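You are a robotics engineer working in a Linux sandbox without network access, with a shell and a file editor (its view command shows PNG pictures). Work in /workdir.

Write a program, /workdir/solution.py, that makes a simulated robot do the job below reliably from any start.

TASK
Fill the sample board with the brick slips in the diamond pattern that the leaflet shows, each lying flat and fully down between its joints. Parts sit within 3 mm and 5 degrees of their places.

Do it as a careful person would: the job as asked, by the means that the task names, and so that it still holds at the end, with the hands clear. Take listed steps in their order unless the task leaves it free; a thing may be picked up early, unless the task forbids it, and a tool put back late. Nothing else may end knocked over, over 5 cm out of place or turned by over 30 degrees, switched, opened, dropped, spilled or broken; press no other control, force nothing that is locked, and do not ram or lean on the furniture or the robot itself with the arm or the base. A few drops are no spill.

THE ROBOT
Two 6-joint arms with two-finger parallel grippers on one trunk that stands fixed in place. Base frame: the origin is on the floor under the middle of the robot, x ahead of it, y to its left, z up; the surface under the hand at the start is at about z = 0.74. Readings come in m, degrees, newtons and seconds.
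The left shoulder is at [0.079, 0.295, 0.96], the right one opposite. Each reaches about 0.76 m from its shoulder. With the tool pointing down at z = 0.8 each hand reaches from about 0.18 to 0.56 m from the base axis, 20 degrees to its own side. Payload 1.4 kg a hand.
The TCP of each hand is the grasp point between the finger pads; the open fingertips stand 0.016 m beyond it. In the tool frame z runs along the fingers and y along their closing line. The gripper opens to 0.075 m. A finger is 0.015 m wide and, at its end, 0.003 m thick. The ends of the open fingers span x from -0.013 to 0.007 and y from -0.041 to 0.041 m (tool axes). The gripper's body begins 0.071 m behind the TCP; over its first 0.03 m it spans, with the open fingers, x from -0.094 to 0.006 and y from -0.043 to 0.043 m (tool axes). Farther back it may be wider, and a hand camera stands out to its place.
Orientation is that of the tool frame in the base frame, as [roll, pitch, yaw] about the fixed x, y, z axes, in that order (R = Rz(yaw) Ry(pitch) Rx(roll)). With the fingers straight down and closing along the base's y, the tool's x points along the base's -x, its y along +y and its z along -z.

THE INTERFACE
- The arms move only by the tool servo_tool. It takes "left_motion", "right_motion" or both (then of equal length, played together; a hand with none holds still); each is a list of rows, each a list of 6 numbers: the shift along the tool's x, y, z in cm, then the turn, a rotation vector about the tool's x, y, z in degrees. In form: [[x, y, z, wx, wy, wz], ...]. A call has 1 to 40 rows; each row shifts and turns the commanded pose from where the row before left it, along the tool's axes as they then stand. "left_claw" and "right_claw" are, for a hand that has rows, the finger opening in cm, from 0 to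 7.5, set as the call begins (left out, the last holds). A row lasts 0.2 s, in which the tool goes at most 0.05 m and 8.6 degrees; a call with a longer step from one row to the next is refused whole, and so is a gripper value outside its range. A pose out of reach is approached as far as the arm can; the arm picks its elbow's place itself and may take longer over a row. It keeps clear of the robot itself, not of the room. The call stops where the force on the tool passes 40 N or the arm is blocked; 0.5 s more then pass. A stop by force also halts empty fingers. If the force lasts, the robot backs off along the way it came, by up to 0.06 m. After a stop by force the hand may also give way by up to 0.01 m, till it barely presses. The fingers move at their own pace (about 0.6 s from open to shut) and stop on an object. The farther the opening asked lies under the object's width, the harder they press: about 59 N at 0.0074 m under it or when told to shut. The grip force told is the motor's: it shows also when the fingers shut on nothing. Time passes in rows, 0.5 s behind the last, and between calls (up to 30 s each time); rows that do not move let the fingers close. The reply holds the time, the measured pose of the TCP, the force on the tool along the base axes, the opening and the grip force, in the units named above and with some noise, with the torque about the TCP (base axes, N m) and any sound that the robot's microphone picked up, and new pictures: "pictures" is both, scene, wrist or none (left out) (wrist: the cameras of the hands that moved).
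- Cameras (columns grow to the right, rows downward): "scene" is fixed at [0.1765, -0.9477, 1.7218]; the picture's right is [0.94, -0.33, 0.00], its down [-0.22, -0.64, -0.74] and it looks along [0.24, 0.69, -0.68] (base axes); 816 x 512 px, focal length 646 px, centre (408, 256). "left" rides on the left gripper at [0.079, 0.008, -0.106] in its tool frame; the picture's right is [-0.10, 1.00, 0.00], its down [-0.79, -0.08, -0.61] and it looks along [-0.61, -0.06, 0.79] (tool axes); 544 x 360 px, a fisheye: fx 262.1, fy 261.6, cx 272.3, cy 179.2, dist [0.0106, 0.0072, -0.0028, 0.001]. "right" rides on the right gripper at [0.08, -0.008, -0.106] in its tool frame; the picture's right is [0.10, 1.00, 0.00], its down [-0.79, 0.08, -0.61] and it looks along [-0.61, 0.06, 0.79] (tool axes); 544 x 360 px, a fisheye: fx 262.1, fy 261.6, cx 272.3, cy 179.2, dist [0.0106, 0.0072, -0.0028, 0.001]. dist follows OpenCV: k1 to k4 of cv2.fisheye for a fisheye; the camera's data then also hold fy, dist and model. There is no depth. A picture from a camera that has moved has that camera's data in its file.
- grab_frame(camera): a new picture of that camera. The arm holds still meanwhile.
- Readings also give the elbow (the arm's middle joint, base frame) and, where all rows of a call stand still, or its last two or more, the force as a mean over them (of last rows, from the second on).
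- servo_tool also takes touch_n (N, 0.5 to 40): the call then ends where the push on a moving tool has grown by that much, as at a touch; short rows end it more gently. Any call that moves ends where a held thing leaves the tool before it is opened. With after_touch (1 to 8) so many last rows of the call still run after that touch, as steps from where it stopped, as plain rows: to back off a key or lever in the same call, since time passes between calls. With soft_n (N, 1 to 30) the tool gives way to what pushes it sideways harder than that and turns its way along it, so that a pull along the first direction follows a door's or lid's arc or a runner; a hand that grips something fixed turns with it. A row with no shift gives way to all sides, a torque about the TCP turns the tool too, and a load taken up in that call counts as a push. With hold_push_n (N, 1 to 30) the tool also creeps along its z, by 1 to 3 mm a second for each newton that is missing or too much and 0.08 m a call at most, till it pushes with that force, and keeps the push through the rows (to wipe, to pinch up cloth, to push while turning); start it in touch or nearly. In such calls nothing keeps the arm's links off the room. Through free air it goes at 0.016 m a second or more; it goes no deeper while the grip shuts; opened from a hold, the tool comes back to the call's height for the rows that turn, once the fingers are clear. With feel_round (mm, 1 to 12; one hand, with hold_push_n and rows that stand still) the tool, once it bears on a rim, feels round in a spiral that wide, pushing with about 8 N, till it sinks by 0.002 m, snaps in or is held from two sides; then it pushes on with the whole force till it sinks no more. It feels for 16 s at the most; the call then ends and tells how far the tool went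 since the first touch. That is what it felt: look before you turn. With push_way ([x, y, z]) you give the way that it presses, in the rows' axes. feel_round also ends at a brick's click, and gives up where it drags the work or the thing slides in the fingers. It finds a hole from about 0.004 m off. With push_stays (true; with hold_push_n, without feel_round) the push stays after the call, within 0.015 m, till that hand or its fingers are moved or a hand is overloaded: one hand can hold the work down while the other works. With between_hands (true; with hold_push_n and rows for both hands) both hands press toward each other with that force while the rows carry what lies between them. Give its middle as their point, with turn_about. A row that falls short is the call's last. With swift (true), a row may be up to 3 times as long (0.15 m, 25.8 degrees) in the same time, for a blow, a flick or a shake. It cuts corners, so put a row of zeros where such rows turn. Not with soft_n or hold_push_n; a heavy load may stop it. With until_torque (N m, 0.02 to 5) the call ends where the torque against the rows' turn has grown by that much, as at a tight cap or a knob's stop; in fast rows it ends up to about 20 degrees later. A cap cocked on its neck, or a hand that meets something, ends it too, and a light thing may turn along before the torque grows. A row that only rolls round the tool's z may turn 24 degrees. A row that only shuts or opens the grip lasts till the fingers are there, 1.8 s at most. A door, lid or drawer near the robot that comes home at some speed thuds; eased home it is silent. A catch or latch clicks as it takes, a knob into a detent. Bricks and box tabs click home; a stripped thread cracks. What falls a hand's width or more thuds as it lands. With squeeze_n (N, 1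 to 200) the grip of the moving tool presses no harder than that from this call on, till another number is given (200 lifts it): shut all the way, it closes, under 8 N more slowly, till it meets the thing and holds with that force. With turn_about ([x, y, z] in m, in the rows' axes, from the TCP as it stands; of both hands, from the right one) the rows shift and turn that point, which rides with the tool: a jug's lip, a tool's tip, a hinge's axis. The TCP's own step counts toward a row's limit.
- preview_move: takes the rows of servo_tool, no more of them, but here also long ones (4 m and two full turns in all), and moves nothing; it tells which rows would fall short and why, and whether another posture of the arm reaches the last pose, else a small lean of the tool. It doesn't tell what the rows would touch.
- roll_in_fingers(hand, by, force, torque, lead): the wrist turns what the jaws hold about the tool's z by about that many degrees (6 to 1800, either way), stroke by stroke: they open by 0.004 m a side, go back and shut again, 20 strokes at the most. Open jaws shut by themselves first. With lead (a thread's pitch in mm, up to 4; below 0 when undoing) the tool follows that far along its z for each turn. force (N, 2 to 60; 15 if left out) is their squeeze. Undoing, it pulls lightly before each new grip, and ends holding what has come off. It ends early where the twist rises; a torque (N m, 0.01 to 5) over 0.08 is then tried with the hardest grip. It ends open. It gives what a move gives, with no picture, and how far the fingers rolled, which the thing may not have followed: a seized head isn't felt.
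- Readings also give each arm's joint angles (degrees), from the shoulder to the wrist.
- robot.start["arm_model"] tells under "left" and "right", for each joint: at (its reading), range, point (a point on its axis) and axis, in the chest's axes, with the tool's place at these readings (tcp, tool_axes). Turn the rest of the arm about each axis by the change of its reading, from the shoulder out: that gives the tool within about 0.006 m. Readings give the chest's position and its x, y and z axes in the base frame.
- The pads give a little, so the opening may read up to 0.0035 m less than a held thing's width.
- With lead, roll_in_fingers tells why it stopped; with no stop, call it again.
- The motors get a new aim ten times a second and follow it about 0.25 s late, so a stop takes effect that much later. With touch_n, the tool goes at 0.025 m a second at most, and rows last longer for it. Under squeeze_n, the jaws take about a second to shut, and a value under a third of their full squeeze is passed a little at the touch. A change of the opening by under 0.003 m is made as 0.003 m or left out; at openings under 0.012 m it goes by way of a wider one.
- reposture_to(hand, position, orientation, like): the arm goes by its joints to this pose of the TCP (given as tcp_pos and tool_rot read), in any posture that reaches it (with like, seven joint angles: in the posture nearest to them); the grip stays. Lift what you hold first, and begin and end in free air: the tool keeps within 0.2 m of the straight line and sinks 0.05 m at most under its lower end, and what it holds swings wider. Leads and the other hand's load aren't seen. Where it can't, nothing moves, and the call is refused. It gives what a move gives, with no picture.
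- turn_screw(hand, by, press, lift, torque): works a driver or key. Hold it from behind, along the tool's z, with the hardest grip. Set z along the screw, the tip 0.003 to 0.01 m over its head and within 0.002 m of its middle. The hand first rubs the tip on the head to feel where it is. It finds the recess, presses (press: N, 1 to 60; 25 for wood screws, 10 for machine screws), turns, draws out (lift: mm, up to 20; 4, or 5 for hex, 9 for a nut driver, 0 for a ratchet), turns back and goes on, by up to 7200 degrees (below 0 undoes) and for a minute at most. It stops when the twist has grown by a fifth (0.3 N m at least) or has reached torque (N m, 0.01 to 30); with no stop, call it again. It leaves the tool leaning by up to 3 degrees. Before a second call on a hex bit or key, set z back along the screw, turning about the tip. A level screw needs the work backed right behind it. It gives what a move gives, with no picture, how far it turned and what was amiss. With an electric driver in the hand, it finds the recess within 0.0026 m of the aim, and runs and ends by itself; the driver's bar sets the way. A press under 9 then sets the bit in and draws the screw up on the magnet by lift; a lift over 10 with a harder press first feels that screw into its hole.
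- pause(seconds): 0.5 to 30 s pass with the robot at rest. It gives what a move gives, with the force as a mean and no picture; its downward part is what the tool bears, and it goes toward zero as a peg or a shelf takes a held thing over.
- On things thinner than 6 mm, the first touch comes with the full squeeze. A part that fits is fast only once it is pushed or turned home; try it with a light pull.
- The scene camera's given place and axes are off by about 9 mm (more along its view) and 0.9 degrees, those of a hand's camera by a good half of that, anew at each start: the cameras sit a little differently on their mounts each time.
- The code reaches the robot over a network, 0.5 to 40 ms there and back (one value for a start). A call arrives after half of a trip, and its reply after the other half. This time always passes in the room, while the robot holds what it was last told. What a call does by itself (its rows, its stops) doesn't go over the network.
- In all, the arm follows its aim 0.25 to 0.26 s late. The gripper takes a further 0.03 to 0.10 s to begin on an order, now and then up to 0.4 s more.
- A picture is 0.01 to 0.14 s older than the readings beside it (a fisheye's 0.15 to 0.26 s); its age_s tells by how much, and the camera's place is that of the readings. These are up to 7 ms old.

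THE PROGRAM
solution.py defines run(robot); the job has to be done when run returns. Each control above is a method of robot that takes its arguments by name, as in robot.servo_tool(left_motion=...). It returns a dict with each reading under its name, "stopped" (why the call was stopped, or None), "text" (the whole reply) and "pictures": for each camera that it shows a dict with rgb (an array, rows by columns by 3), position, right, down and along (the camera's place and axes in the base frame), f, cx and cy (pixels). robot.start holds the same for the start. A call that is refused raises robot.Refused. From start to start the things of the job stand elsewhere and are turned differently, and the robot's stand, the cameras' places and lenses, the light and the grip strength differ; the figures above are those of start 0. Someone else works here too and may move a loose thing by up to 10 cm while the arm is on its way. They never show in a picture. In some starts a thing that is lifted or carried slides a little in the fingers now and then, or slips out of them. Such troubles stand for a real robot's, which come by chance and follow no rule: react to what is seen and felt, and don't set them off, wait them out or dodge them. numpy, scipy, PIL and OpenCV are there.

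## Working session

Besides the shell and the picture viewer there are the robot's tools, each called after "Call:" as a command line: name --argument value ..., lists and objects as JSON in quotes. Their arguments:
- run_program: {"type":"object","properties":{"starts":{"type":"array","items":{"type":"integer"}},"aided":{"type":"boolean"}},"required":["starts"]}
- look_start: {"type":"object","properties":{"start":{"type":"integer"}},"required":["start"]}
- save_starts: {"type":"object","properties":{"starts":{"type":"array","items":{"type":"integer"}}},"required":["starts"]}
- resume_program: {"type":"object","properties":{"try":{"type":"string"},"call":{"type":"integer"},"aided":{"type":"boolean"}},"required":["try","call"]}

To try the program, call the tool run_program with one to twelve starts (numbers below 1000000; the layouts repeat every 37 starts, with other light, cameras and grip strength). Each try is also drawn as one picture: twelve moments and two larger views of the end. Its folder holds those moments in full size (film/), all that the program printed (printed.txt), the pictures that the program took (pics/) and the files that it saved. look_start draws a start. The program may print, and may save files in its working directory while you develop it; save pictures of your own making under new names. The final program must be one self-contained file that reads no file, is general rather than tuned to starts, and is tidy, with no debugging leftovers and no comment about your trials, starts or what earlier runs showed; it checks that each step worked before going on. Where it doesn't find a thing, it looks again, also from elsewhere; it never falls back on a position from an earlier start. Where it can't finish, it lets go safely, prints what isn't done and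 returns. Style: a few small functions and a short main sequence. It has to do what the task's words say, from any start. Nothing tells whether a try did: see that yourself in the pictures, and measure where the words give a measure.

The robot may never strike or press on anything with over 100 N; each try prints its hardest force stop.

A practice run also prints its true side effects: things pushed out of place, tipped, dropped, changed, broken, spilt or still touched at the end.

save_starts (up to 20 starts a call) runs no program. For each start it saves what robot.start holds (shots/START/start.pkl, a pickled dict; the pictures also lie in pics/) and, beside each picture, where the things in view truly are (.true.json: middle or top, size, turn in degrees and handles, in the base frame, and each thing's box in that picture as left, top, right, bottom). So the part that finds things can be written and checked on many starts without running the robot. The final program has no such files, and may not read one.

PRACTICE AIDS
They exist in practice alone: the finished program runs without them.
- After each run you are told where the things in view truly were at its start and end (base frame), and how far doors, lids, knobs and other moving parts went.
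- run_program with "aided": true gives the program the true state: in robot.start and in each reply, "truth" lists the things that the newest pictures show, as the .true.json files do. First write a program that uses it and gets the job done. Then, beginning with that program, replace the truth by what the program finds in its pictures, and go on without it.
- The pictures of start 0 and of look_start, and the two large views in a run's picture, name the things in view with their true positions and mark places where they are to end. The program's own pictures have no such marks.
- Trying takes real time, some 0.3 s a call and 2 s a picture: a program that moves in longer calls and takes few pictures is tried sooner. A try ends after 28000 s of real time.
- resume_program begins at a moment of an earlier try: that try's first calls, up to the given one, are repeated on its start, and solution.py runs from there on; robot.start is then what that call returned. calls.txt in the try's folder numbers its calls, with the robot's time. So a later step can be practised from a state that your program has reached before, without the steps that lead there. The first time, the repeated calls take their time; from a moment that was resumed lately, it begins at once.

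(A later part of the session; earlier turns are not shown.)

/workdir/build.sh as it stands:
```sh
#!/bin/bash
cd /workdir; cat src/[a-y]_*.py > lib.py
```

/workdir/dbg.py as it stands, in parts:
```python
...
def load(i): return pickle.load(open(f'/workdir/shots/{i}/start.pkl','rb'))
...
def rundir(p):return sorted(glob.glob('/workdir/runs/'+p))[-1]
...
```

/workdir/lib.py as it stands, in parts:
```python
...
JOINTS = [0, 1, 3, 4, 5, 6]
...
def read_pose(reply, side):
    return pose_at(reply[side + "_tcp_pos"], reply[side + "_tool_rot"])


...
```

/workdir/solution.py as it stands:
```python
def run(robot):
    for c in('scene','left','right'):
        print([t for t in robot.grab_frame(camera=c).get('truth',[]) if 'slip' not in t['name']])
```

```bash
cd /workdir && python - <<'E'
import cv2,glob,numpy as np
im=cv2.imread('/workdir/runs/021_start54/pics/100_scene.png');il=cv2.imread('/workdir/runs/021_start54/pics/101_left.png');ir=cv2.imread('/workdir/runs/021_start54/pics/102_right.png')
a=cv2.resize(im[110:260,330:480],None,fx=4.8,fy=4.8,interpolation=cv2.INTER_CUBIC);a=(255*(a/255)**.6).astype(np.uint8)
cv2.imwrite('/workdir/v/a.png',np.hstack([a,np.vstack([il,ir])]))
E
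python - <<'E'
import sys;sys.path.insert(0,'/workdir')
from dbg import *
np.set_printoptions(precision=1,suppress=True,linewidth=200)
L=pickle.load(open(rundir('020_start54')+'/log.pkl','rb'))
for i in range(63,88):
    n,k,r=L[i-1]
    print(i,n[:4],r.get('right_ft_torque'),r.get('right_ft_force'),[(np.array(t['centre'])*1e3,t['tilt']) for t in r.get('truth',[]) if t['name']=='red brick slip' and t['centre'][0]>.5],[l for l in r.get('text','').split('\n') if 'sound' in l or 'heard' in l])
E
```

```text
63 serv [0.01, -0.02, 0.0] [0.0, 0.3, -2.8] [(array([ 558., -201.,  790.]), 1)] []
64 grab None None [(array([ 558., -201.,  790.]), 1)] []
65 serv [0.03, -0.04, 0.01] [-6.1, -3.4, -2.4] [(array([532., -69., 794.]), 2)] []
66 grab None None [(array([532., -69., 794.]), 2)] []
67 serv [-0.03, -0.03, 0.03] [-4.7, -1.9, -1.5] [(array([541., -63., 789.]), 1)] []
68 serv [-0.04, -0.03, 0.03] [-0.4, 0.9, -2.4] [(array([536., -67., 781.]), 1)] []
69 serv [-0.03, 0.01, 0.02] [5.8, 2.1, -1.5] [(array([537., -67., 774.]), 1)] []
70 grab None None [(array([537., -67., 774.]), 1)] []
71 serv [0.06, -0.03, -0.01] [-6.4, -3.3, -0.7] [(array([535., -67., 774.]), 1)] []
72 serv [0.11, 0.04, 0.0] [-4.2, -2.3, 2.1] [(array([535., -67., 774.]), 1)] []
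73 serv [0.17, 0.14, -0.01] [4.3, 1.4, 6.2] [(array([535., -67., 774.]), 1)] []
74 serv [0.26, 0.16, 0.05] [5.1, 1.6, 4.7] [(array([535., -67., 774.]), 1)] []
75 serv [0.08, -0.02, 0.03] [-6.1, -4.3, 2.9] [(array([535., -67., 774.]), 1)] []
76 serv [0.18, 0.27, 0.02] [2.0, 0.1, 9.3] [(array([535., -67., 774.]), 1)] []
77 serv [0.03, -0.07, -0.01] [-6.5, -3.3, -1.0] [(array([530., -67., 782.]), 1)] []
78 grab None None [(array([530., -67., 782.]), 1)] []
79 serv [0.29, 0.14, -0.05] [-12.0, -6.5, 2.3] [(array([532., -66., 774.]), 1)] []
80 serv [0.25, 0.01, -0.07] [-30.2, -14.2, 0.7] [(array([531., -66., 774.]), 1)] []
81 serv [-0.06, 0.03, 0.0] [3.2, 1.2, -1.7] [(array([532., -66., 774.]), 1)] []
82 grab None None [(array([532., -66., 774.]), 1)] []
83 serv [0.06, 0.03, -0.01] [2.9, 1.7, 2.2] [(array([528., -69., 774.]), 2)] []
84 serv [-0.05, 0.0, -0.02] [0.3, 1.4, 1.1] [(array([528., -69., 774.]), 2)] []
85 grab None None [(array([528., -69., 774.]), 2)] []
86 grab None None [(array([528., -69., 774.]), 2)] []
87 serv [0.0, -0.01, -0.01] [-1.5, -0.6, -0.9] [(array([528., -69., 774.]), 0)] []
```

View /workdir/v/a.png

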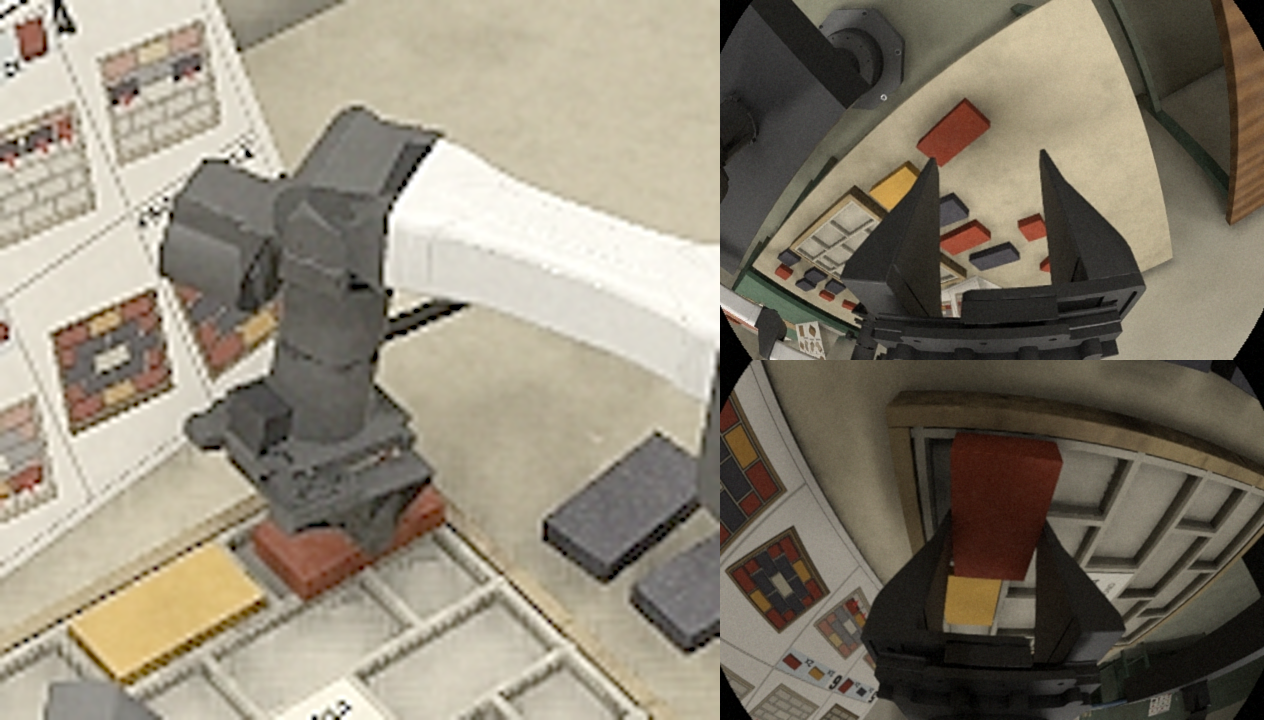

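```bash
cd /workdir && ./build.sh && cat lib.py > solution.py && cat >> solution.py <<'E'
def run(robot):
    np.set_printoptions(precision=0,suppress=True,linewidth=200)
    r=robot.start
    def show(tag,r):
        g=robot.grab_frame(camera='right');t=[t for t in g['truth'] if t['name']=='red brick slip' and t['centre'][0]>.45][0];T=read_pose(r,'right')
        print(tag,T[:3,3]*1e3,np.array(r['right_joint angles'])[JOINTS],(T[:3,3]-t['centre'])*1e3,t['tilt'],np.array(r['right_ft_force']),r['right_ft_torque'])
    show('start',r);r=robot.pause(seconds=2);show('pause',r)
    for d in((0,0,15),(0,0,15),(0,0,-30),(9,5,0),(9,5,0),(0,0,15),(-18,-10,0),(-18,-10,0),(0,0,-15),(18,10,0),(0,-20,0),(0,-20,0),(18,10,0),(9,5,0)):
        T=read_pose(r,'right');v=np.array(d)@T[:3,:3]/10/3
        r=robot.servo_tool(right_motion=[[*v,0,0,0]]*3+[[0]*6]);show(d,r)
E
```

```text
(no output)
```

Call:
resume_program --try "020_start54" --call 64 --aided true

```text
start 54: the program ran to its end; ended at 148 s after 31 calls; force stops 2, the hardest at 40 N; side effects: bond slip0 is still touched; picture: runs/022_start54/film.png
truly, at the start (base frame, m): red brick slip middle [0.563, -0.201, 0.75], turned -90.0 degrees; yellow brick slip middle [0.384, 0.448, 0.75], turned -81.0 degrees; red brick slip middle [0.313, -0.385, 0.75], turned -88.0 degrees; red half slip middle [0.576, -0.33, 0.75], turned -69.0 degrees; grey brick slip middle [0.398, 0.321, 0.75], turned -95.0 degrees; grey brick slip middle [0.387, -0.227, 0.75], turned -90.0 degrees; red half slip middle [0.677, 0.417, 0.75], turned -60.0 degrees; grey brick slip middle [0.403, -0.369, 0.75], turned -92.0 degrees; grey brick slip middle [0.462, -0.221, 0.75], turned -82.0 degrees; red half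 slip middle [0.49, -0.354, 0.75], turned -86.0 degrees; grey brick slip middle [0.569, 0.325, 0.75], turned -95.0 degrees; grey brick slip middle [0.286, -0.228, 0.75], turned -93.0 degrees; red half slip middle [0.53, 0.443, 0.75], turned -96.0 degrees; red brick slip middle [0.479, 0.313, 0.75], turned -89.0 degrees; yellow brick slip middle [0.308, 0.307, 0.75], turned -91.0 degrees; red brick slip middle [0.287, 0.448, 0.75], turned -83.0 degrees
truly, at the end (base frame, m): red brick slip middle [0.55, -0.092, 0.778], turned 90.0 degrees; yellow brick slip middle [0.546, 0.05, 0.762], turned 90.0 degrees; red brick slip middle [0.313, -0.385, 0.75], turned -88.0 degrees; red half slip middle [0.576, -0.33, 0.75], turned -69.0 degrees; grey brick slip middle [0.398, 0.321, 0.75], turned -95.0 degrees; grey brick slip middle [0.387, -0.227, 0.75], turned -90.0 degrees; red half slip middle [0.677, 0.417, 0.75], turned -60.0 degrees; grey brick slip middle [0.403, -0.369, 0.75], turned -92.0 degrees; grey brick slip middle [0.462, -0.221, 0.75], turned -82.0 degrees; red half slip middle [0.49, -0.354, 0.75], turned -86.0 degrees; grey brick slip middle [0.569, 0.325, 0.75], turned -95.0 degrees; grey brick slip middle [0.286, -0.228, 0.75], turned -93.0 degrees; red half slip middle [0.53, 0.443, 0.75], turned -96.0 degrees; red brick slip middle [0.479, 0.313, 0.75], turned -89.0 degrees; yellow brick slip middle [0.308, 0.307, 0.75], turned -91.0 degrees; red brick slip middle [0.287, 0.448, 0.75], turned -83.0 degrees
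start [544. -52. 825.] [ 28.  64.  41.  61.  81. -61.] [12. 17. 31.] 2 [-6. -4. -3.] [0.08, -0.02, 0.03]
pause [546. -51. 827.] [ 28.  64.  41.  61.  81. -61.] [ 8. 15. 25.] 1 [-4. -2. -2.] [0.04, -0.04, -0.02]
(0, 0, 15) [547. -51. 841.] [ 28.  65.  36.  66.  81. -61.] [13. 16. 26.] 1 [-6. -4. -2.] [0.05, -0.08, 0.04]
(0, 0, 15) [552. -48. 855.] [ 28.  65.  32.  67.  81. -61.] [15. 18. 29.] 2 [-7. -5. -3.] [0.09, -0.13, 0.01]
(0, 0, -30) [544. -53. 811.] [ 28.  66.  40.  62.  81. -61.] [-4.  8.  6.] 3 [ 6.  4. -1.] [-0.04, 0.02, -0.01]
(9, 5, 0) [561. -44. 830.] [ 28.  69.  30.  65.  81. -61.] [39. 30. 55.] 3 [-17.  -9.  -1.] [0.12, -0.13, 0.0]
(9, 5, 0) [567. -40. 843.] [ 28.  66.  34.  62.  82. -61.] [43. 33. 68.] 3 [-6. -3.  1.] [0.03, 0.01, -0.02]
(0, 0, 15) [550. -49. 818.] [ 28.  68.  34.  64.  82. -61.] [27. 25. 43.] 3 [2. 0. 1.] [0.03, 0.04, -0.01]
(-18, -10, 0) [526. -62. 796.] [ 29.  62.  51.  57.  82. -61.] [-15.   2.   3.] 2 [ 6.  3. -3.] [0.01, 0.0, -0.01]
(-18, -10, 0) [514. -68. 812.] [ 28.  54.  63.  50.  82. -60.] [-26.  -3.  -7.] 6 [ 4.  3. -2.] [-0.02, 0.0, 0.02]
(0, 0, -15) [517. -67. 803.] [ 29.  54.  65.  47.  82. -60.] [ 3. 11. 23.] 1 [ 2.  0. -1.] [0.03, -0.04, -0.04]
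(18, 10, 0) [534. -58. 803.] [ 28.  60.  55.  52.  82. -61.] [ 4. 12. 23.] 1 [-4. -2. -2.] [0.0, -0.03, -0.01]
(0, -20, 0) [532. -75. 800.] [ 27.  58.  59.  50.  81. -62.] [ 5.  9. 24.] 1 [0. 0. 1.] [-0.12, 0.03, -0.04]
(0, -20, 0) [532. -95. 800.] [ 25.  56.  64.  49.  81. -64.] [ 6.  7. 24.] 0 [ 4.  3. -1.] [-0.05, 0.07, -0.03]
(18, 10, 0) [550. -87. 802.] [ 25.  61.  53.  53.  81. -64.] [ 7.  8. 24.] 1 [-3. -2. -2.] [0.03, -0.02, -0.03]
(9, 5, 0) [559. -83. 803.] [ 25.  64.  46.  57.  81. -64.] [ 9.  9. 25.] 1 [-4. -1. -2.] [0.02, -0.04, 0.0]
```

```bash
cd /workdir && cat lib.py > solution.py && cat >> solution.py <<'E'
def run(robot):
    import time
    np.set_printoptions(precision=0,suppress=True,linewidth=200)
    r=robot.start
    def series(tag,r,n=14):
        Z=[];T=[]
        for i in range(n):
            g=robot.grab_frame(camera='right');t=[t for t in g['truth'] if t['name']=='red brick slip' and t['centre'][0]>.45][0]
            Z.append(g['pictures']['right']['position'][2]*1e3-90);T.append(t['centre'][2]*1e3);time.sleep(.1)
        print(tag,np.array(r['right_joint angles'])[JOINTS],r['stopped'] and 'STOP','\n  read',np.array(Z),'\n  true',np.array(T))
    series('start',r)
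    for d,n in(((0,0,30),6),((0,0,-30),3),((0,0,30),12),((0,0,-30),12)):
        r=robot.pause(seconds=2);T=read_pose(r,'right');v=np.array(d)@T[:3,:3]/10/n
        r=robot.servo_tool(right_motion=[[*v,0,0,0]]*n+[[0]*6]);series((d,n),r)
E
```

```text
(no output)
```

Call:
resume_program --try "020_start54" --call 64 --aided true

```text
start 54: the program ran to its end; ended at 155 s after 78 calls; force stops 0; side effects: bond slip0 is still touched; picture: runs/023_start54/film.png
truly, at the start (base frame, m): red brick slip middle [0.563, -0.201, 0.75], turned -90.0 degrees; yellow brick slip middle [0.384, 0.448, 0.75], turned -81.0 degrees; red brick slip middle [0.313, -0.385, 0.75], turned -88.0 degrees; red half slip middle [0.576, -0.33, 0.75], turned -69.0 degrees; grey brick slip middle [0.398, 0.321, 0.75], turned -95.0 degrees; grey brick slip middle [0.387, -0.227, 0.75], turned -90.0 degrees; red half slip middle [0.677, 0.417, 0.75], turned -60.0 degrees; grey brick slip middle [0.403, -0.369, 0.75], turned -92.0 degrees; grey brick slip middle [0.462, -0.221, 0.75], turned -82.0 degrees; red half slip middle [0.49, -0.354, 0.75], turned -86.0 degrees; grey brick slip middle [0.569, 0.325, 0.75], turned -95.0 degrees; grey brick slip middle [0.286, -0.228, 0.75], turned -93.0 degrees; red half slip middle [0.53, 0.443, 0.75], turned -96.0 degrees; red brick slip middle [0.479, 0.313, 0.75], turned -89.0 degrees; yellow brick slip middle [0.308, 0.307, 0.75], turned -91.0 degrees; red brick slip middle [0.287, 0.448, 0.75], turned -83.0 degrees
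truly, at the end (base frame, m): red brick slip middle [0.535, -0.067, 0.791], turned 90.0 degrees; yellow brick slip middle [0.546, 0.05, 0.762], turned 90.0 degrees; red brick slip middle [0.313, -0.385, 0.75], turned -88.0 degrees; red half slip middle [0.576, -0.33, 0.75], turned -69.0 degrees; grey brick slip middle [0.398, 0.321, 0.75], turned -95.0 degrees; grey brick slip middle [0.387, -0.227, 0.75], turned -90.0 degrees; red half slip middle [0.677, 0.417, 0.75], turned -60.0 degrees; grey brick slip middle [0.403, -0.369, 0.75], turned -92.0 degrees; grey brick slip middle [0.462, -0.221, 0.75], turned -82.0 degrees; red half slip middle [0.49, -0.354, 0.75], turned -86.0 degrees; grey brick slip middle [0.569, 0.325, 0.75], turned -95.0 degrees; grey brick slip middle [0.286, -0.228, 0.75], turned -93.0 degrees; red half slip middle [0.53, 0.443, 0.75], turned -96.0 degrees; red brick slip middle [0.479, 0.313, 0.75], turned -89.0 degrees; yellow brick slip middle [0.308, 0.307, 0.75], turned -91.0 degrees; red brick slip middle [0.287, 0.448, 0.75], turned -83.0 degrees
start [ 28.  64.  41.  61.  81. -61.] None 
  read [820. 820. 821. 822. 822. 822. 822. 822. 822. 822. 822. 822. 822. 822.] 
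  true [794. 798. 801. 802. 802. 802. 802. 802. 802. 802. 802. 802. 802. 802.]
((0, 0, 30), 6) [ 28.  66.  32.  67.  81. -61.] None 
  read [845. 842. 839. 838. 838. 838. 838. 838. 838. 838. 838. 838. 838. 838.] 
  true [815. 815. 815. 815. 815. 815. 815. 815. 815. 815. 815. 815. 815. 815.]
((0, 0, -30), 3) [ 28.  66.  38.  62.  81. -61.] None 
  read [815. 815. 814. 814. 814. 814. 813. 813. 813. 813. 813. 813. 813. 813.] 
  true [809. 805. 801. 798. 795. 792. 791. 791. 791. 791. 791. 791. 791. 791.]
((0, 0, 30), 12) [ 28.  65.  34.  68.  81. -61.] None 
  read [848. 848. 848. 848. 848. 848. 848. 848. 848. 848. 848. 848. 848. 848.] 
  true [825. 825. 825. 825. 825. 825. 825. 825. 825. 825. 825. 825. 825. 825.]
((0, 0, -30), 12) [ 28.  66.  39.  62.  81. -61.] None 
  read [813. 813. 813. 813. 813. 813. 813. 813. 813. 813. 813. 813. 813. 813.] 
  true [791. 791. 791. 791. 791. 791. 791. 791. 791. 791. 791. 791. 791. 791.]
```

```bash
cd /workdir && cat > an31.py <<'E'
from dbg import *
np.set_printoptions(precision=0,suppress=True,linewidth=200)
for d in sorted(glob.glob('runs/0[012]*')):
    if not os.path.exists(d+'/log.pkl'):continue
    L=pickle.load(open(d+'/log.pkl','rb'))
    if len(L)<250 or 'truth' not in L[0][2]:continue
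    seen=[];near=[];names=set();out=[]
    for i,(n,k,r) in enumerate(L,1):
        for s in('left','right'):
            if s+'_tcp_pos' in r:near.append(r[s+'_tcp_pos'])
        for t in r.get('truth',[]):
            c=np.array(t['centre'])
            if 'slip' not in t['name']:names.add((t['name'],tuple(np.round(c,3))));continue
            if abs(c[2]-.75)<.002 and not any(np.linalg.norm(c-p)<.004 for p in seen):
                seen.append(c);N=np.array(near[-8:]);dist=np.linalg.norm(N-c,axis=1).min()
                if i>34:out.append((i,t['name'][:8],c[:2]*1e3,round(dist*1e3)))
    print(d[5:],[(n,*np.array(c)*1e3) for n,c in names][:3],[o for o in out if o[3]>55])
E
python an31.py | sed 's/array//g; s/np.float64//g' | cut -c1-260
```

```text
Traceback (most recent call last):
  File "/workdir/an31.py", line 6, in <module>
    if len(L)<250 or 'truth' not in L[0][2]:continue
                                    ~^^^
KeyError: 0
```

```bash
cd /workdir && sed -i "s/if len(L)<250 or/if not isinstance(L,list) or len(L)<250 or/; s/runs\/0\[012\]\*/runs\/0[0-2]*/" an31.py && python an31.py 2>&1 | sed 's/array//g; s/np.float64//g' | cut -c1-260
```

```text
010_start3 [('leaflet', (751.0), (-51.0), (873.0)), ('sample board', (375.0), (50.0), (753.0))] []
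012_start19 [('leaflet', (675.0), (170.0), (873.0)), ('sample board', (325.0), (50.0), (753.0))] [(231, 'grey bri', ([ 322., -186.]), 67), (346, 'grey bri', ([ 295., -300.]), 90), (442, 'grey bri', ([ 318., -302.]), 60)]
012_start4 [] []
013_start10 [] [(322, 'red half', ([627., 423.]), 87)]
013_start11 [] []
013_start7 [('leaflet', (686.0), (38.0), (873.0)), ('sample board', (325.0), (50.0), (753.0))] []
014_start44 [('sample board', (325.0), (50.0), (753.0))] [(364, 'yellow b', ([244., 303.]), 57)]
014_start47 [('sample board', (475.0), (50.0), (753.0))] []
018_start44 [('leaflet', (686.0), (38.0), (873.0)), ('sample board', (325.0), (50.0), (753.0))] [(78, 'red bric', ([346., 357.]), 69)]
018_start47 [('sample board', (475.0), (50.0), (753.0))] [(387, 'red bric', ([ 632., -237.]), 77)]
018_start56 [] [(366, 'yellow b', ([229., 309.]), 64)]
020_start37 [] [(214, 'grey bri', ([ 329., -294.]), 107), (216, 'grey bri', ([ 333., -312.]), 123)]
020_start46 [] []
020_start54 [] [(98, 'red bric', ([ 527., -208.]), 154)]
020_start81 [] [(354, 'yellow b', ([245., 318.]), 61)]
```

```bash
cd /workdir && ls && wc -l src/*.py && cat build.sh mk.sh && cat src/a_geom.py src/b_view.py
```

```text
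an1.py
an10.py
an11.py
an12.py
an13.py
an14.py
an15.py
an16.py
an17.py
an18.py
an19.py
an2.py
an20.py
an21.py
an22.py
an23.py
an24.py
an25.py
an26.py
an27.py
an28.py
an29.py
an3.py
an30.py
an31.py
an4.py
an5.py
an6.py
an7.py
an8.py
an9.py
bf.py
boards.pkl
build.sh
cal.pkl
dbg.py
ed.py
ev.py
ev2.py
ev3.py
ev4.py
ev5.py
exp
finger.pkl
fit0.pkl
home.pkl
kin.py
lay.py
lib.py
mk.sh
mkd.sh
mkr.py
odd.sh
pics
reach.py
runs
shots
show.py
sim.py
solution.py
src
src_old
src_v1
src_v2
start0
t.py
t2.py
tk.py
tr.sh
v
   71 src/a_geom.py
  151 src/b_view.py
  137 src/c_models.py
   75 src/d_chain.py
  195 src/e_finding.py
  224 src/f_arm.py
  161 src/g_plan.py
  314 src/h_job.py
 1328 total
#!/bin/bash
cd /workdir; cat src/[a-y]_*.py > lib.py
#!/bin/bash
cd /workdir; ./build.sh; cat lib.py exp/rec.py > solution.py; python -c "import ast;ast.parse(open('solution.py').read())"
import itertools
from collections import namedtuple

import cv2
import numpy as np

DEG = np.pi / 180
EX, EY, EZ = np.eye(3)


# ---------------------------------------------------------------- poses

def frame(shift=(0, 0, 0), turn=(0, 0, 0)):
    """The 4 x 4 pose with this place and this rotation vector."""
    pose = np.eye(4)
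    pose[:3, :3] = cv2.Rodrigues(np.array(turn, float))[0]
    pose[:3, 3] = shift
    return pose


def from_axes(axes, place):
    """The pose whose x, y and z axes lie nearest to the three given."""
    u, _, v = np.linalg.svd(np.array(axes, float).T)
    pose = frame(place)
    pose[:3, :3] = u @ v
    return pose


def invert(pose):
    back = np.eye(4)
    back[:3, :3] = pose[:3, :3].T
    back[:3, 3] = -pose[:3, 3] @ pose[:3, :3]
    return back


def apply(pose, points):
    return np.asarray(points) @ pose[:3, :3].T + pose[:3, 3]


def twist(pose):
    """Shift and rotation vector of a pose, as six numbers."""
    r = pose[:3, :3]
    axis = np.array([r[2, 1] - r[1, 2], r[0, 2] - r[2, 0], r[1, 0] - r[0, 1]]) / 2
    sine = np.linalg.norm(axis)
    return np.r_[pose[:3, 3], axis * np.arctan2(sine, (np.trace(r) - 1) / 2) / max(sine, 1e-12)]


def twisted(six):
    return frame(six[:3], six[3:])


def doubt_of(shifts, turns):
    """The covariance of a pose with these standard deviations, in mm and degrees."""
    return np.diag(np.r_[np.broadcast_to(shifts, 3) / 1000, np.broadcast_to(turns, 3) * DEG] ** 2)


def shifted(pose, shift):
    return frame(shift) @ pose


def alike(one, other, distance, degrees):
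    between = invert(one) @ other
    return np.linalg.norm(between[:3, 3]) < distance and np.trace(between[:3, :3]) > 1 + 2 * np.cos(degrees * DEG)


def unit(vectors):
    return vectors / (np.linalg.norm(vectors, axis=-1, keepdims=True) + 1e-12)


def corners(half):
    return np.array(list(itertools.product((-1, 1), repeat=3))) * half


# ---------------------------------------------------------------- pictures and edge fitting

# Points on edges, the way along each, and the way across it: to its brighter side or, where it has a hue,
# to the side that shows this hue. A crease shows it on both sides.
Edges = namedtuple("Edges", "points along across hue crease")
# A fitted pose, its covariance, and which of the edge points were found in the picture.
Fit = namedtuple("Fit", "pose cov found edges")


def edges_of(rows):
    return Edges(*(np.concatenate(part) for part in zip(np.zeros((5, 0, 3)), *rows)))


def edge(points, along, across, hue=0, crease=False):
    return Edges(*np.broadcast_arrays(points, along, across, hue, crease))


def some(edges, keep):
    return Edges(*(part[keep] for part in edges))


def sample(image, pixels):
    """The image at fractional pixels, of shape (m, n, 2)."""
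    pixels = pixels.astype(np.float32)
    return cv2.remap(image, pixels[..., 0], pixels[..., 1], cv2.INTER_LINEAR)


class View:
    """A picture of a hand's fisheye camera."""

    def __init__(self, picture, balance=1.0):
        self.lens = picture
        self.image = cv2.GaussianBlur((picture["rgb"] * balance).astype(np.float32), (0, 0), 0.7)
        self.read_pose = from_axes([picture[k] for k in ("right", "down", "along")], picture["position"])
        rows, columns = self.image.shape[:2]
        v, u = np.mgrid[:rows, :columns]
        self.usable = ((np.hypot(u - picture["cx"], v - picture["cy"]) < 0.505 * columns)
                       & (u > 2) & (v > 2) & (u < columns - 3) & (v < rows - 3))

    def project(self, points):
        """Pixels of points given in the camera's frame."""
        lens = self.lens
        radius = np.hypot(points[..., 0], points[..., 1]) + 1e-12
        angle = np.arctan2(radius, points[..., 2])
        scale = angle * np.polyval(np.r_[lens["dist"][::-1], 1], angle ** 2) / radius
        return np.stack([lens["f"] * points[..., 0] * scale + lens["cx"],
                         lens["fy"] * points[..., 1] * scale + lens["cy"]], -1)

    def lookup(self, image, points):
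        """The image's values where these points of the camera's frame are seen."""
        pixels = np.rint(self.project(points)).astype(int)
        return image[np.clip(pixels[..., 1], 0, len(image) - 1), np.clip(pixels[..., 0], 0, image.shape[1] - 1)]

    def rectify(self, image, camera, xs, ys, z):
        """The image laid onto a level grid, as seen by a camera at this pose."""
        grid = np.stack(np.broadcast_arrays(xs[:, None], ys, z), -1)
        return sample(image, self.project(apply(invert(camera), grid).astype(np.float32)))

    def sees(self, points):
        return self.lookup(self.usable, points)

    def cover(self, solids, margin=3):
        """Rule out the pixels that show these convex solids, each given by its corners."""
        mask = np.zeros(self.usable.shape, np.uint8)
        for solid in solids:
            cv2.fillConvexPoly(mask, cv2.convexHull(np.rint(self.project(solid)).astype(np.int32)), 1)
        self.usable = self.usable & (cv2.dilate(mask, np.ones((2 * margin + 1,) * 2, np.uint8)) == 0)

    def contrasts(self, pose, edges, reach):
        """Contrast across each edge in half pixels up to `reach`, and the pixels per change of pose."""
        pixels = self.project(apply(pose, edges.points))
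        slopes = np.stack([self.project(apply(pose, edges.points + 1e-5 * e)) - pixels for e in np.eye(3)], 1) / 1e-5
        along = unit(np.einsum("nk,nkc->nc", edges.along, slopes))
        across = along[:, ::-1] * (-1, 1)
        gain = np.einsum("nkc,nc->nk", slopes, across)
        side = np.where((gain * edges.across).sum(1) < 0, -1, 1)[:, None]
        across, gain = across * side, gain * side
        steps = np.arange(-2 * reach - 4, 2 * reach + 5) / 2
        line = pixels[:, None] + across[:, None] * steps[:, None]
        profile = sum(sample(self.image, line + along[:, None] * s) for s in (-1.5, 0, 1.5)) / 3
        grey, hue = profile.mean(2), np.einsum("nsc,nc->ns", profile, edges.hue)
        brighter, more_hue = grey[:, 5:-3] - grey[:, 3:-5], hue[:, 5:-3] - hue[:, 3:-5]
        hued = np.clip(hue / (grey + 10) / 0.13 - 0.2, 0, 1)
        outline = more_hue + 0.13 * np.linalg.norm(edges.hue, axis=1, keepdims=True) * np.abs(brighter)
        step = np.where(edges.crease[:, :1], np.abs(brighter) * hued[:, :-8], outline)
        contrast = np.where(edges.hue.any(1)[:, None], step * hued[:, 8:], brighter)
        level = grey.mean(1)[:, None] + 30
        return contrast / level, np.hstack([gain, np.cross(edges.points, gain)])


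def search_pose(view, pose, edges, doubt):
    """The change of pose, drawn from ever narrower clouds, that lays most edges on contrast."""
    rng, spread = np.random.default_rng(0), np.linalg.cholesky(doubt)
    blur = np.linalg.norm(view.contrasts(pose, edges, 1)[1] @ spread, axis=1)
    reach = int(np.clip(3 * np.percentile(blur, 80), 4, 40))
    contrast, gain = view.contrasts(pose, edges, reach)
    strength, gain = np.tanh(contrast / 0.1).astype(np.float32), gain @ spread
    best = np.zeros((1, 6))
    for width in (1, 0.6, 0.35, 0.2, 0.1, 0.05):
        blurred = cv2.GaussianBlur(strength, (0, 0), sigmaX=max(0.5, 0.25 * width * reach), sigmaY=0.01)
        cloud = np.vstack([best, best[rng.integers(len(best), size=800)] + rng.normal(size=(800, 6)) * width])
        at = np.clip(np.rint(2 * (cloud @ gain.T + reach)).astype(int), 0, 4 * reach)
        score = blurred[np.arange(len(gain)), at].mean(1) - 0.002 * (cloud ** 2).sum(1)
        best = cloud[np.argsort(-score)[:12]]
    return spread @ best[0]


def edge_offsets(view, pose, edges, reach):
    """How many pixels from its expected place each edge is seen, and whether it is seen at all."""
    contrast, gain = view.contrasts(pose, edges, reach)
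    peak = np.argmax(contrast[:, 1:-1], 1) + 1
    before, top, after = (contrast[np.arange(len(peak)), peak + k] for k in (-1, 0, 1))
    offset = (peak + 0.5 * (before - after) / np.minimum(before - 2 * top + after, -1e-9)) / 2 - reach
    return offset, (top > 0.02) & (top >= before) & (top >= after), gain


def align(view, pose, visible_edges, doubt):
    """Fit a model's pose in the camera's frame; `doubt` is the covariance of `pose` along the model's axes."""
    guess, edges, prior = pose, visible_edges(pose), np.linalg.inv(doubt)
    if len(edges.points) >= 12:
        pose = pose @ twisted(search_pose(view, pose, edges, doubt))
        edges = visible_edges(pose)
    if len(edges.points) < 12:
        return Fit(guess, doubt, np.zeros(len(edges.points), bool), edges)
    for reach in (4, 3, 3, 2, 2, 2):
        offset, found, gain = edge_offsets(view, pose, edges, reach)
        drift, change = twist(invert(guess) @ pose), np.zeros(6)
        for _ in range(5):
            weight = found / (1 + ((offset - gain @ change) / (0.25 * reach)) ** 2)
            information = gain.T @ (gain * weight[:, None]) + prior
            change = np.linalg.solve(information, gain.T @ (offset * weight) - prior @ drift)
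        pose = pose @ twisted(change)
    return Fit(pose, np.linalg.inv(information), found & (np.abs(offset - gain @ change) < 1), edges)


def support(fit):
    return fit.found.mean() if len(fit.found) else 0.0


def behind_boxes(eye, points, boxes):
    """Which points are hidden from `eye` by boxes, each given as (pose, half size)."""
    hidden = np.zeros(len(points), bool)
    for pose, half in boxes:
        start = apply(invert(pose), eye)
        ray = apply(invert(pose), points) - start + 1e-12
        low, high = (-half - start) / ray, (half - start) / ray
        enter, leave = np.minimum(low, high).max(1), np.maximum(low, high).min(1)
        hidden |= (enter < leave) & (enter < 1) & (leave > 0)
    return hidden
```

```bash
cd /workdir && cat src/c_models.py src/d_chain.py
```

```text
# ---------------------------------------------------------------- the hand's shape (tool frame)

TIP = 0.016
CAMERA_BODY = (0.087, 0, -0.115)
FINGER_Z = np.array([13.3, 11.3, 5.3, -2.7, -12.7, -22.7, -37.7, -52.7, -66.7]) * 1e-3
FINGER_THICK = np.array([2.5, 2.75, 3.7, 5.0, 6.5, 10.1, 16.1, 22.0, 25.0]) * 1e-3
FINGER_FRONT = np.array([6.8, 6.9, 7.0, 7.2, 7.3, 7.5, 7.8, 8.1, 8.4]) * 1e-3
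FINGER_BACK = np.array([-4.5, -4.9, -11.9, -19.6, -27.9, -36.0, -48.0, -60.0, -71.0]) * 1e-3
PAD_RELIEF = -0.0004 + 0.04 * (FINGER_Z[0] - FINGER_Z)


def finger_sections(opening, side):
    """The four corners of a finger at each height, from its tip to its root."""
    inner, outer = side * (opening / 2 + PAD_RELIEF), side * (opening / 2 + FINGER_THICK)
    return np.stack([np.c_[x, y, FINGER_Z] for x, y in (
        (FINGER_FRONT, outer), (FINGER_BACK, inner), (FINGER_FRONT, inner), (FINGER_BACK, outer))], 1)


def hand_solids(opening):
    solids = [corners((0.052, 0.0125, 0.02)) + (-0.043, y, -0.0837) for y in np.linspace(-0.055, 0.055, 6)]
    for side in (-1, 1):
        sections = finger_sections(opening, side)
        solids += [np.vstack(pair) for pair in zip(sections, sections[1:])]
    return solids


def hand_points(opening):
    """Points that mark out the fingers, the gripper's body and the camera."""
    fingers = np.vstack([finger_sections(opening, side) for side in (-1, 1)]).reshape(-1, 3) + EZ * (TIP - FINGER_Z[0])
    body = itertools.product(np.linspace(-0.094, 0.008, 4), np.linspace(-0.066, 0.066, 5), (-0.066, -0.101))
    return np.vstack([fingers, list(body), corners(0.02) + CAMERA_BODY])


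def finger_outline(opening):
    """The edges at which the fingers stand dark against the table, seen from the hand's camera."""
    rows = []
    for side in (-1, 1):
        sections = finger_sections(opening, side)
        for corner, last, bright in ((0, -0.0507, side * EY), (1, -0.0267, -side * EY)):
            heights = np.arange(0.0093, last, -0.002)
            line = np.stack([np.interp(-heights, -FINGER_Z, c) for c in sections[:, corner].T], 1)
            rows.append(edge(line, unit(np.gradient(line, axis=0)), bright))
        tip = np.linspace(sections[0, 0], sections[0, 2], 5)[1:-1]
        rows += [edge(tip, EY, EX + EZ)] * 2
    return edges_of(rows)


# ---------------------------------------------------------------- the board and the slips
# The board's frame lies at the middle of the label, level with the joints' tops, x away from the robot.
# A slip's frame lies at its middle, x along its course, z through its face.

COURSE, STRETCH = 0.060, 0.110
JOINT_TOP, JOINT_FOOT = 0.0025, 0.0045      # half widths of a joint, above and below its chamfer
CHAMFER, POCKET_DEPTH = 0.003, 0.010
FULL, HALF = np.array([0.050, 0.025, 0.010]), np.array([0.0225, 0.025, 0.010])
BEVEL = 0.00025
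SIZE = {"red": FULL, "yellow": FULL, "grey": FULL, "half": HALF}
# A slip's tint against the board's (log of red over green, and of green over blue), how far that may stray,
# and a blend of red, green and blue that is high on the slip and nought on the board.
TINT = {"red": (0.64, 0.18), "half": (0.64, 0.18), "yellow": (0.18, 0.52), "grey": (-0.02, -0.18)}
TINT_SPREAD = {"red": 0.33, "half": 0.33, "yellow": 0.22, "grey": 0.115}
HUE = {"red": (1, -0.5, -0.5), "half": (1, -0.5, -0.5), "yellow": (0.5, 0.3, -0.8), "grey": (-1.2, -1.2, 2.4)}
LEAFLET = (("red", "yellow", "red"),
           ("half", "grey", "grey", "half"),
           ("grey", None, "grey"),
           ("half", "grey", "grey", "half"),
           ("red", "yellow", "red"))


class Pocket:
    """A place between the joints, and the kind of slip that belongs in it."""

    def __init__(self, kind, course, x, y):
        self.kind, self.course = kind, course
        self.middle = np.array([x, y, 0.0])
        self.cell = SIZE[kind][1::-1] + 0.005
        self.seat = frame((x, y, SIZE[kind][2] - POCKET_DEPTH), (0, 0, 90 * DEG))
        self.filled, self.nudges = False, 0


def leaflet_pockets():
    pockets = []
    for course, kinds in enumerate(LEAFLET):
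        y = 1.5 * STRETCH
        for kind in kinds:
            length = STRETCH / 2 if kind == "half" else STRETCH
            if kind:
                pockets.append(Pocket(kind, course, (2 - course) * COURSE, y - length / 2))
            y -= length
    return pockets


def pocket_edges(view, pose, pocket):
    """The edges of an empty pocket's walls that the camera can tell apart."""
    eye, rows = invert(pose)[:3, 3], []
    for axis, sign in itertools.product((0, 1), (-1, 1)):
        out, along = sign * np.eye(3)[axis], np.eye(3)[1 - axis]
        span = pocket.cell[1 - axis] - 0.009
        centre = pocket.middle + out * pocket.cell[axis] + np.linspace(-span, span, int(span / 0.0035))[:, None] * along
        lines = [centre - out * JOINT_TOP, centre - out * JOINT_FOOT - EZ * CHAMFER,
                 centre - out * JOINT_FOOT - EZ * POCKET_DEPTH]
        distance = np.linalg.norm(centre - eye, axis=1)
        sight = unit(centre - eye)
        lean = np.arctan2(sight @ out, -sight[:, 2])
        pixels = view.lens["f"] / distance
        chamfer = pixels * ((JOINT_FOOT - JOINT_TOP) * np.cos(lean) + CHAMFER * np.sin(lean))
        wall = pixels * (POCKET_DEPTH - CHAMFER) * np.sin(lean)
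        rows += [edge(lines[0][(wall < 0.7) | (chamfer > 3.5)], along, out),
                 edge(lines[1][(wall > 3) & (chamfer > 3.5)], along, out),
                 edge(lines[2][wall > 3], along, -out)]
    edges = edges_of(rows)
    mouth = edges.points + (eye - edges.points) * (-edges.points[:, 2:] / (eye[2] - edges.points[:, 2:]))
    return some(edges, (np.abs(mouth - pocket.middle)[:, :2] < pocket.cell - JOINT_TOP + 1e-4).all(1))


def slip_edges(view, pose, kind, step=0.004):
    """The edges of a slip that face the camera and that it can tell apart."""
    eye, half, rows = invert(pose)[:3, 3], SIZE[kind] - BEVEL, []
    for axis, i, j in ((0, 1, 2), (1, 0, 2), (2, 0, 1)):
        span = half[axis] - 0.003
        for si, sj in itertools.product((-1, 1), repeat=2):
            points = np.zeros((int((span + 0.026) / step), 3))
            points[:, axis], points[:, i], points[:, j] = np.linspace(-span, span, len(points)), si * half[i], sj * half[j]
            sight = np.array([si * eye[i] - half[i], sj * eye[j] - half[j]])
            widths = 2 * half[[j, i]] * sight / np.hypot(*sight) * view.lens["f"] / np.linalg.norm(eye)
            if widths.max() > 2.5:
                inward = -si * np.eye(3)[i] - sj * np.eye(3)[j]
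                rows.append(edge(points, np.eye(3)[axis], inward, HUE[kind], widths.min() > 2.5))
    return edges_of(rows)


def in_sight(view, pose, edges, boxes=()):
    """The edges that neither the hand nor boxes hide; the boxes are given in the model's frame."""
    keep = view.sees(apply(pose, edges.points))
    return some(edges, keep & ~behind_boxes(invert(pose)[:3, 3], edges.points, boxes))


# ---------------------------------------------------------------- the arms

JOINTS = [0, 1, 3, 4, 5, 6]


class Chain:
    """An arm's kinematics as its readings have it."""

    def __init__(self, start, side):
        model = start["arm_model"][side]
        chest = from_axes(start["chest axes"], start["chest position"])
        self.zero = np.radians(model["at"])[JOINTS]
        self.limits = np.radians(model["range"])[JOINTS].T
        self.points = apply(chest, model["point"])[JOINTS]
        self.axes = unit(np.array(model["axis"])[JOINTS] @ chest[:3, :3].T)
        self.home = chest @ from_axes(model["tool_axes"], model["tcp"])
        self.spins = np.zeros((6, 4, 4))
        self.spins[:, :3, :3] = np.cross(np.eye(3), self.axes[:, None])
        self.spins[:, :3, 3] = np.cross(self.points, self.axes)

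    def links(self, joints):
        angles = (joints - self.zero)[:, None, None]
        turns = np.eye(4) + np.sin(angles) * self.spins + (1 - np.cos(angles)) * self.spins @ self.spins
        return np.array(list(itertools.accumulate(turns, np.matmul)))

    def tool(self, joints):
        return self.links(joints)[-1] @ self.home

    def camera_gap(self, joints):
        """How far the hand's camera is from the middle of the upper arm."""
        links = self.links(joints)
        shoulder, elbow = (apply(links[i], self.points[i]) for i in (1, 2))
        return np.linalg.norm(np.linspace(shoulder, elbow, 20) - apply(links[-1] @ self.home, CAMERA_BODY), axis=1).min()

    def jacobian(self, joints):
        """The tool's twist, in its own axes, for a turn of each joint."""
        links = self.links(joints)
        links = invert(links[-1] @ self.home) @ links
        axes = np.einsum("nij,nj->ni", links[:, :3, :3], self.axes)
        points = np.einsum("nij,nj->ni", links[:, :3, :3], self.points) + links[:, :3, 3]
        return np.vstack([np.cross(points, axes).T, axes.T])

    def solve(self, pose, joints=None):
        """The joint angles, elbow up, that give this pose; None if there are none."""
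        if joints is None:
            out = complex(*(apply(pose, -0.16 * EZ) - self.points[0])[:2])
            swing, roll = self.axes[0, 2] * np.angle([out, -out / complex(*pose[:2, 0])])
            joints = np.r_[swing, np.radians([40, 80, 50, 90]), roll]
        for _ in range(20):
            miss = twist(invert(self.tool(joints)) @ pose)
            if np.abs(miss).max() < 1e-6:
                return joints
            slopes = self.jacobian(joints)
            step = np.linalg.solve(slopes.T @ slopes + 1e-8 * np.eye(6), slopes.T @ miss)
            joints = joints + step * min(1, 0.4 / np.abs(step).max())
        return None

    def rows(self, start, end, step):
        """Rows for servo_tool that take the joints evenly from start to end, by at most `step` a row."""
        for count in itertools.count(1):
            poses = [self.tool(joints) for joints in np.linspace(start, end, count + 1)]
            rows = np.array([twist(invert(a) @ b) for a, b in zip(poses, poses[1:])])
            if np.linalg.norm(rows[:, :3], axis=1).max() < step and np.linalg.norm(rows[:, 3:], axis=1).max() < 8.4 * DEG:
                return (rows * np.repeat([100, 1 / DEG], 3)).tolist()


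def pose_at(position, orientation):
    roll, pitch, yaw = np.radians(orientation)
    return frame(position, EZ * yaw) @ frame(turn=EY * pitch) @ frame(turn=EX * roll)


def read_pose(reply, side):
    return pose_at(reply[side + "_tcp_pos"], reply[side + "_tool_rot"])
```

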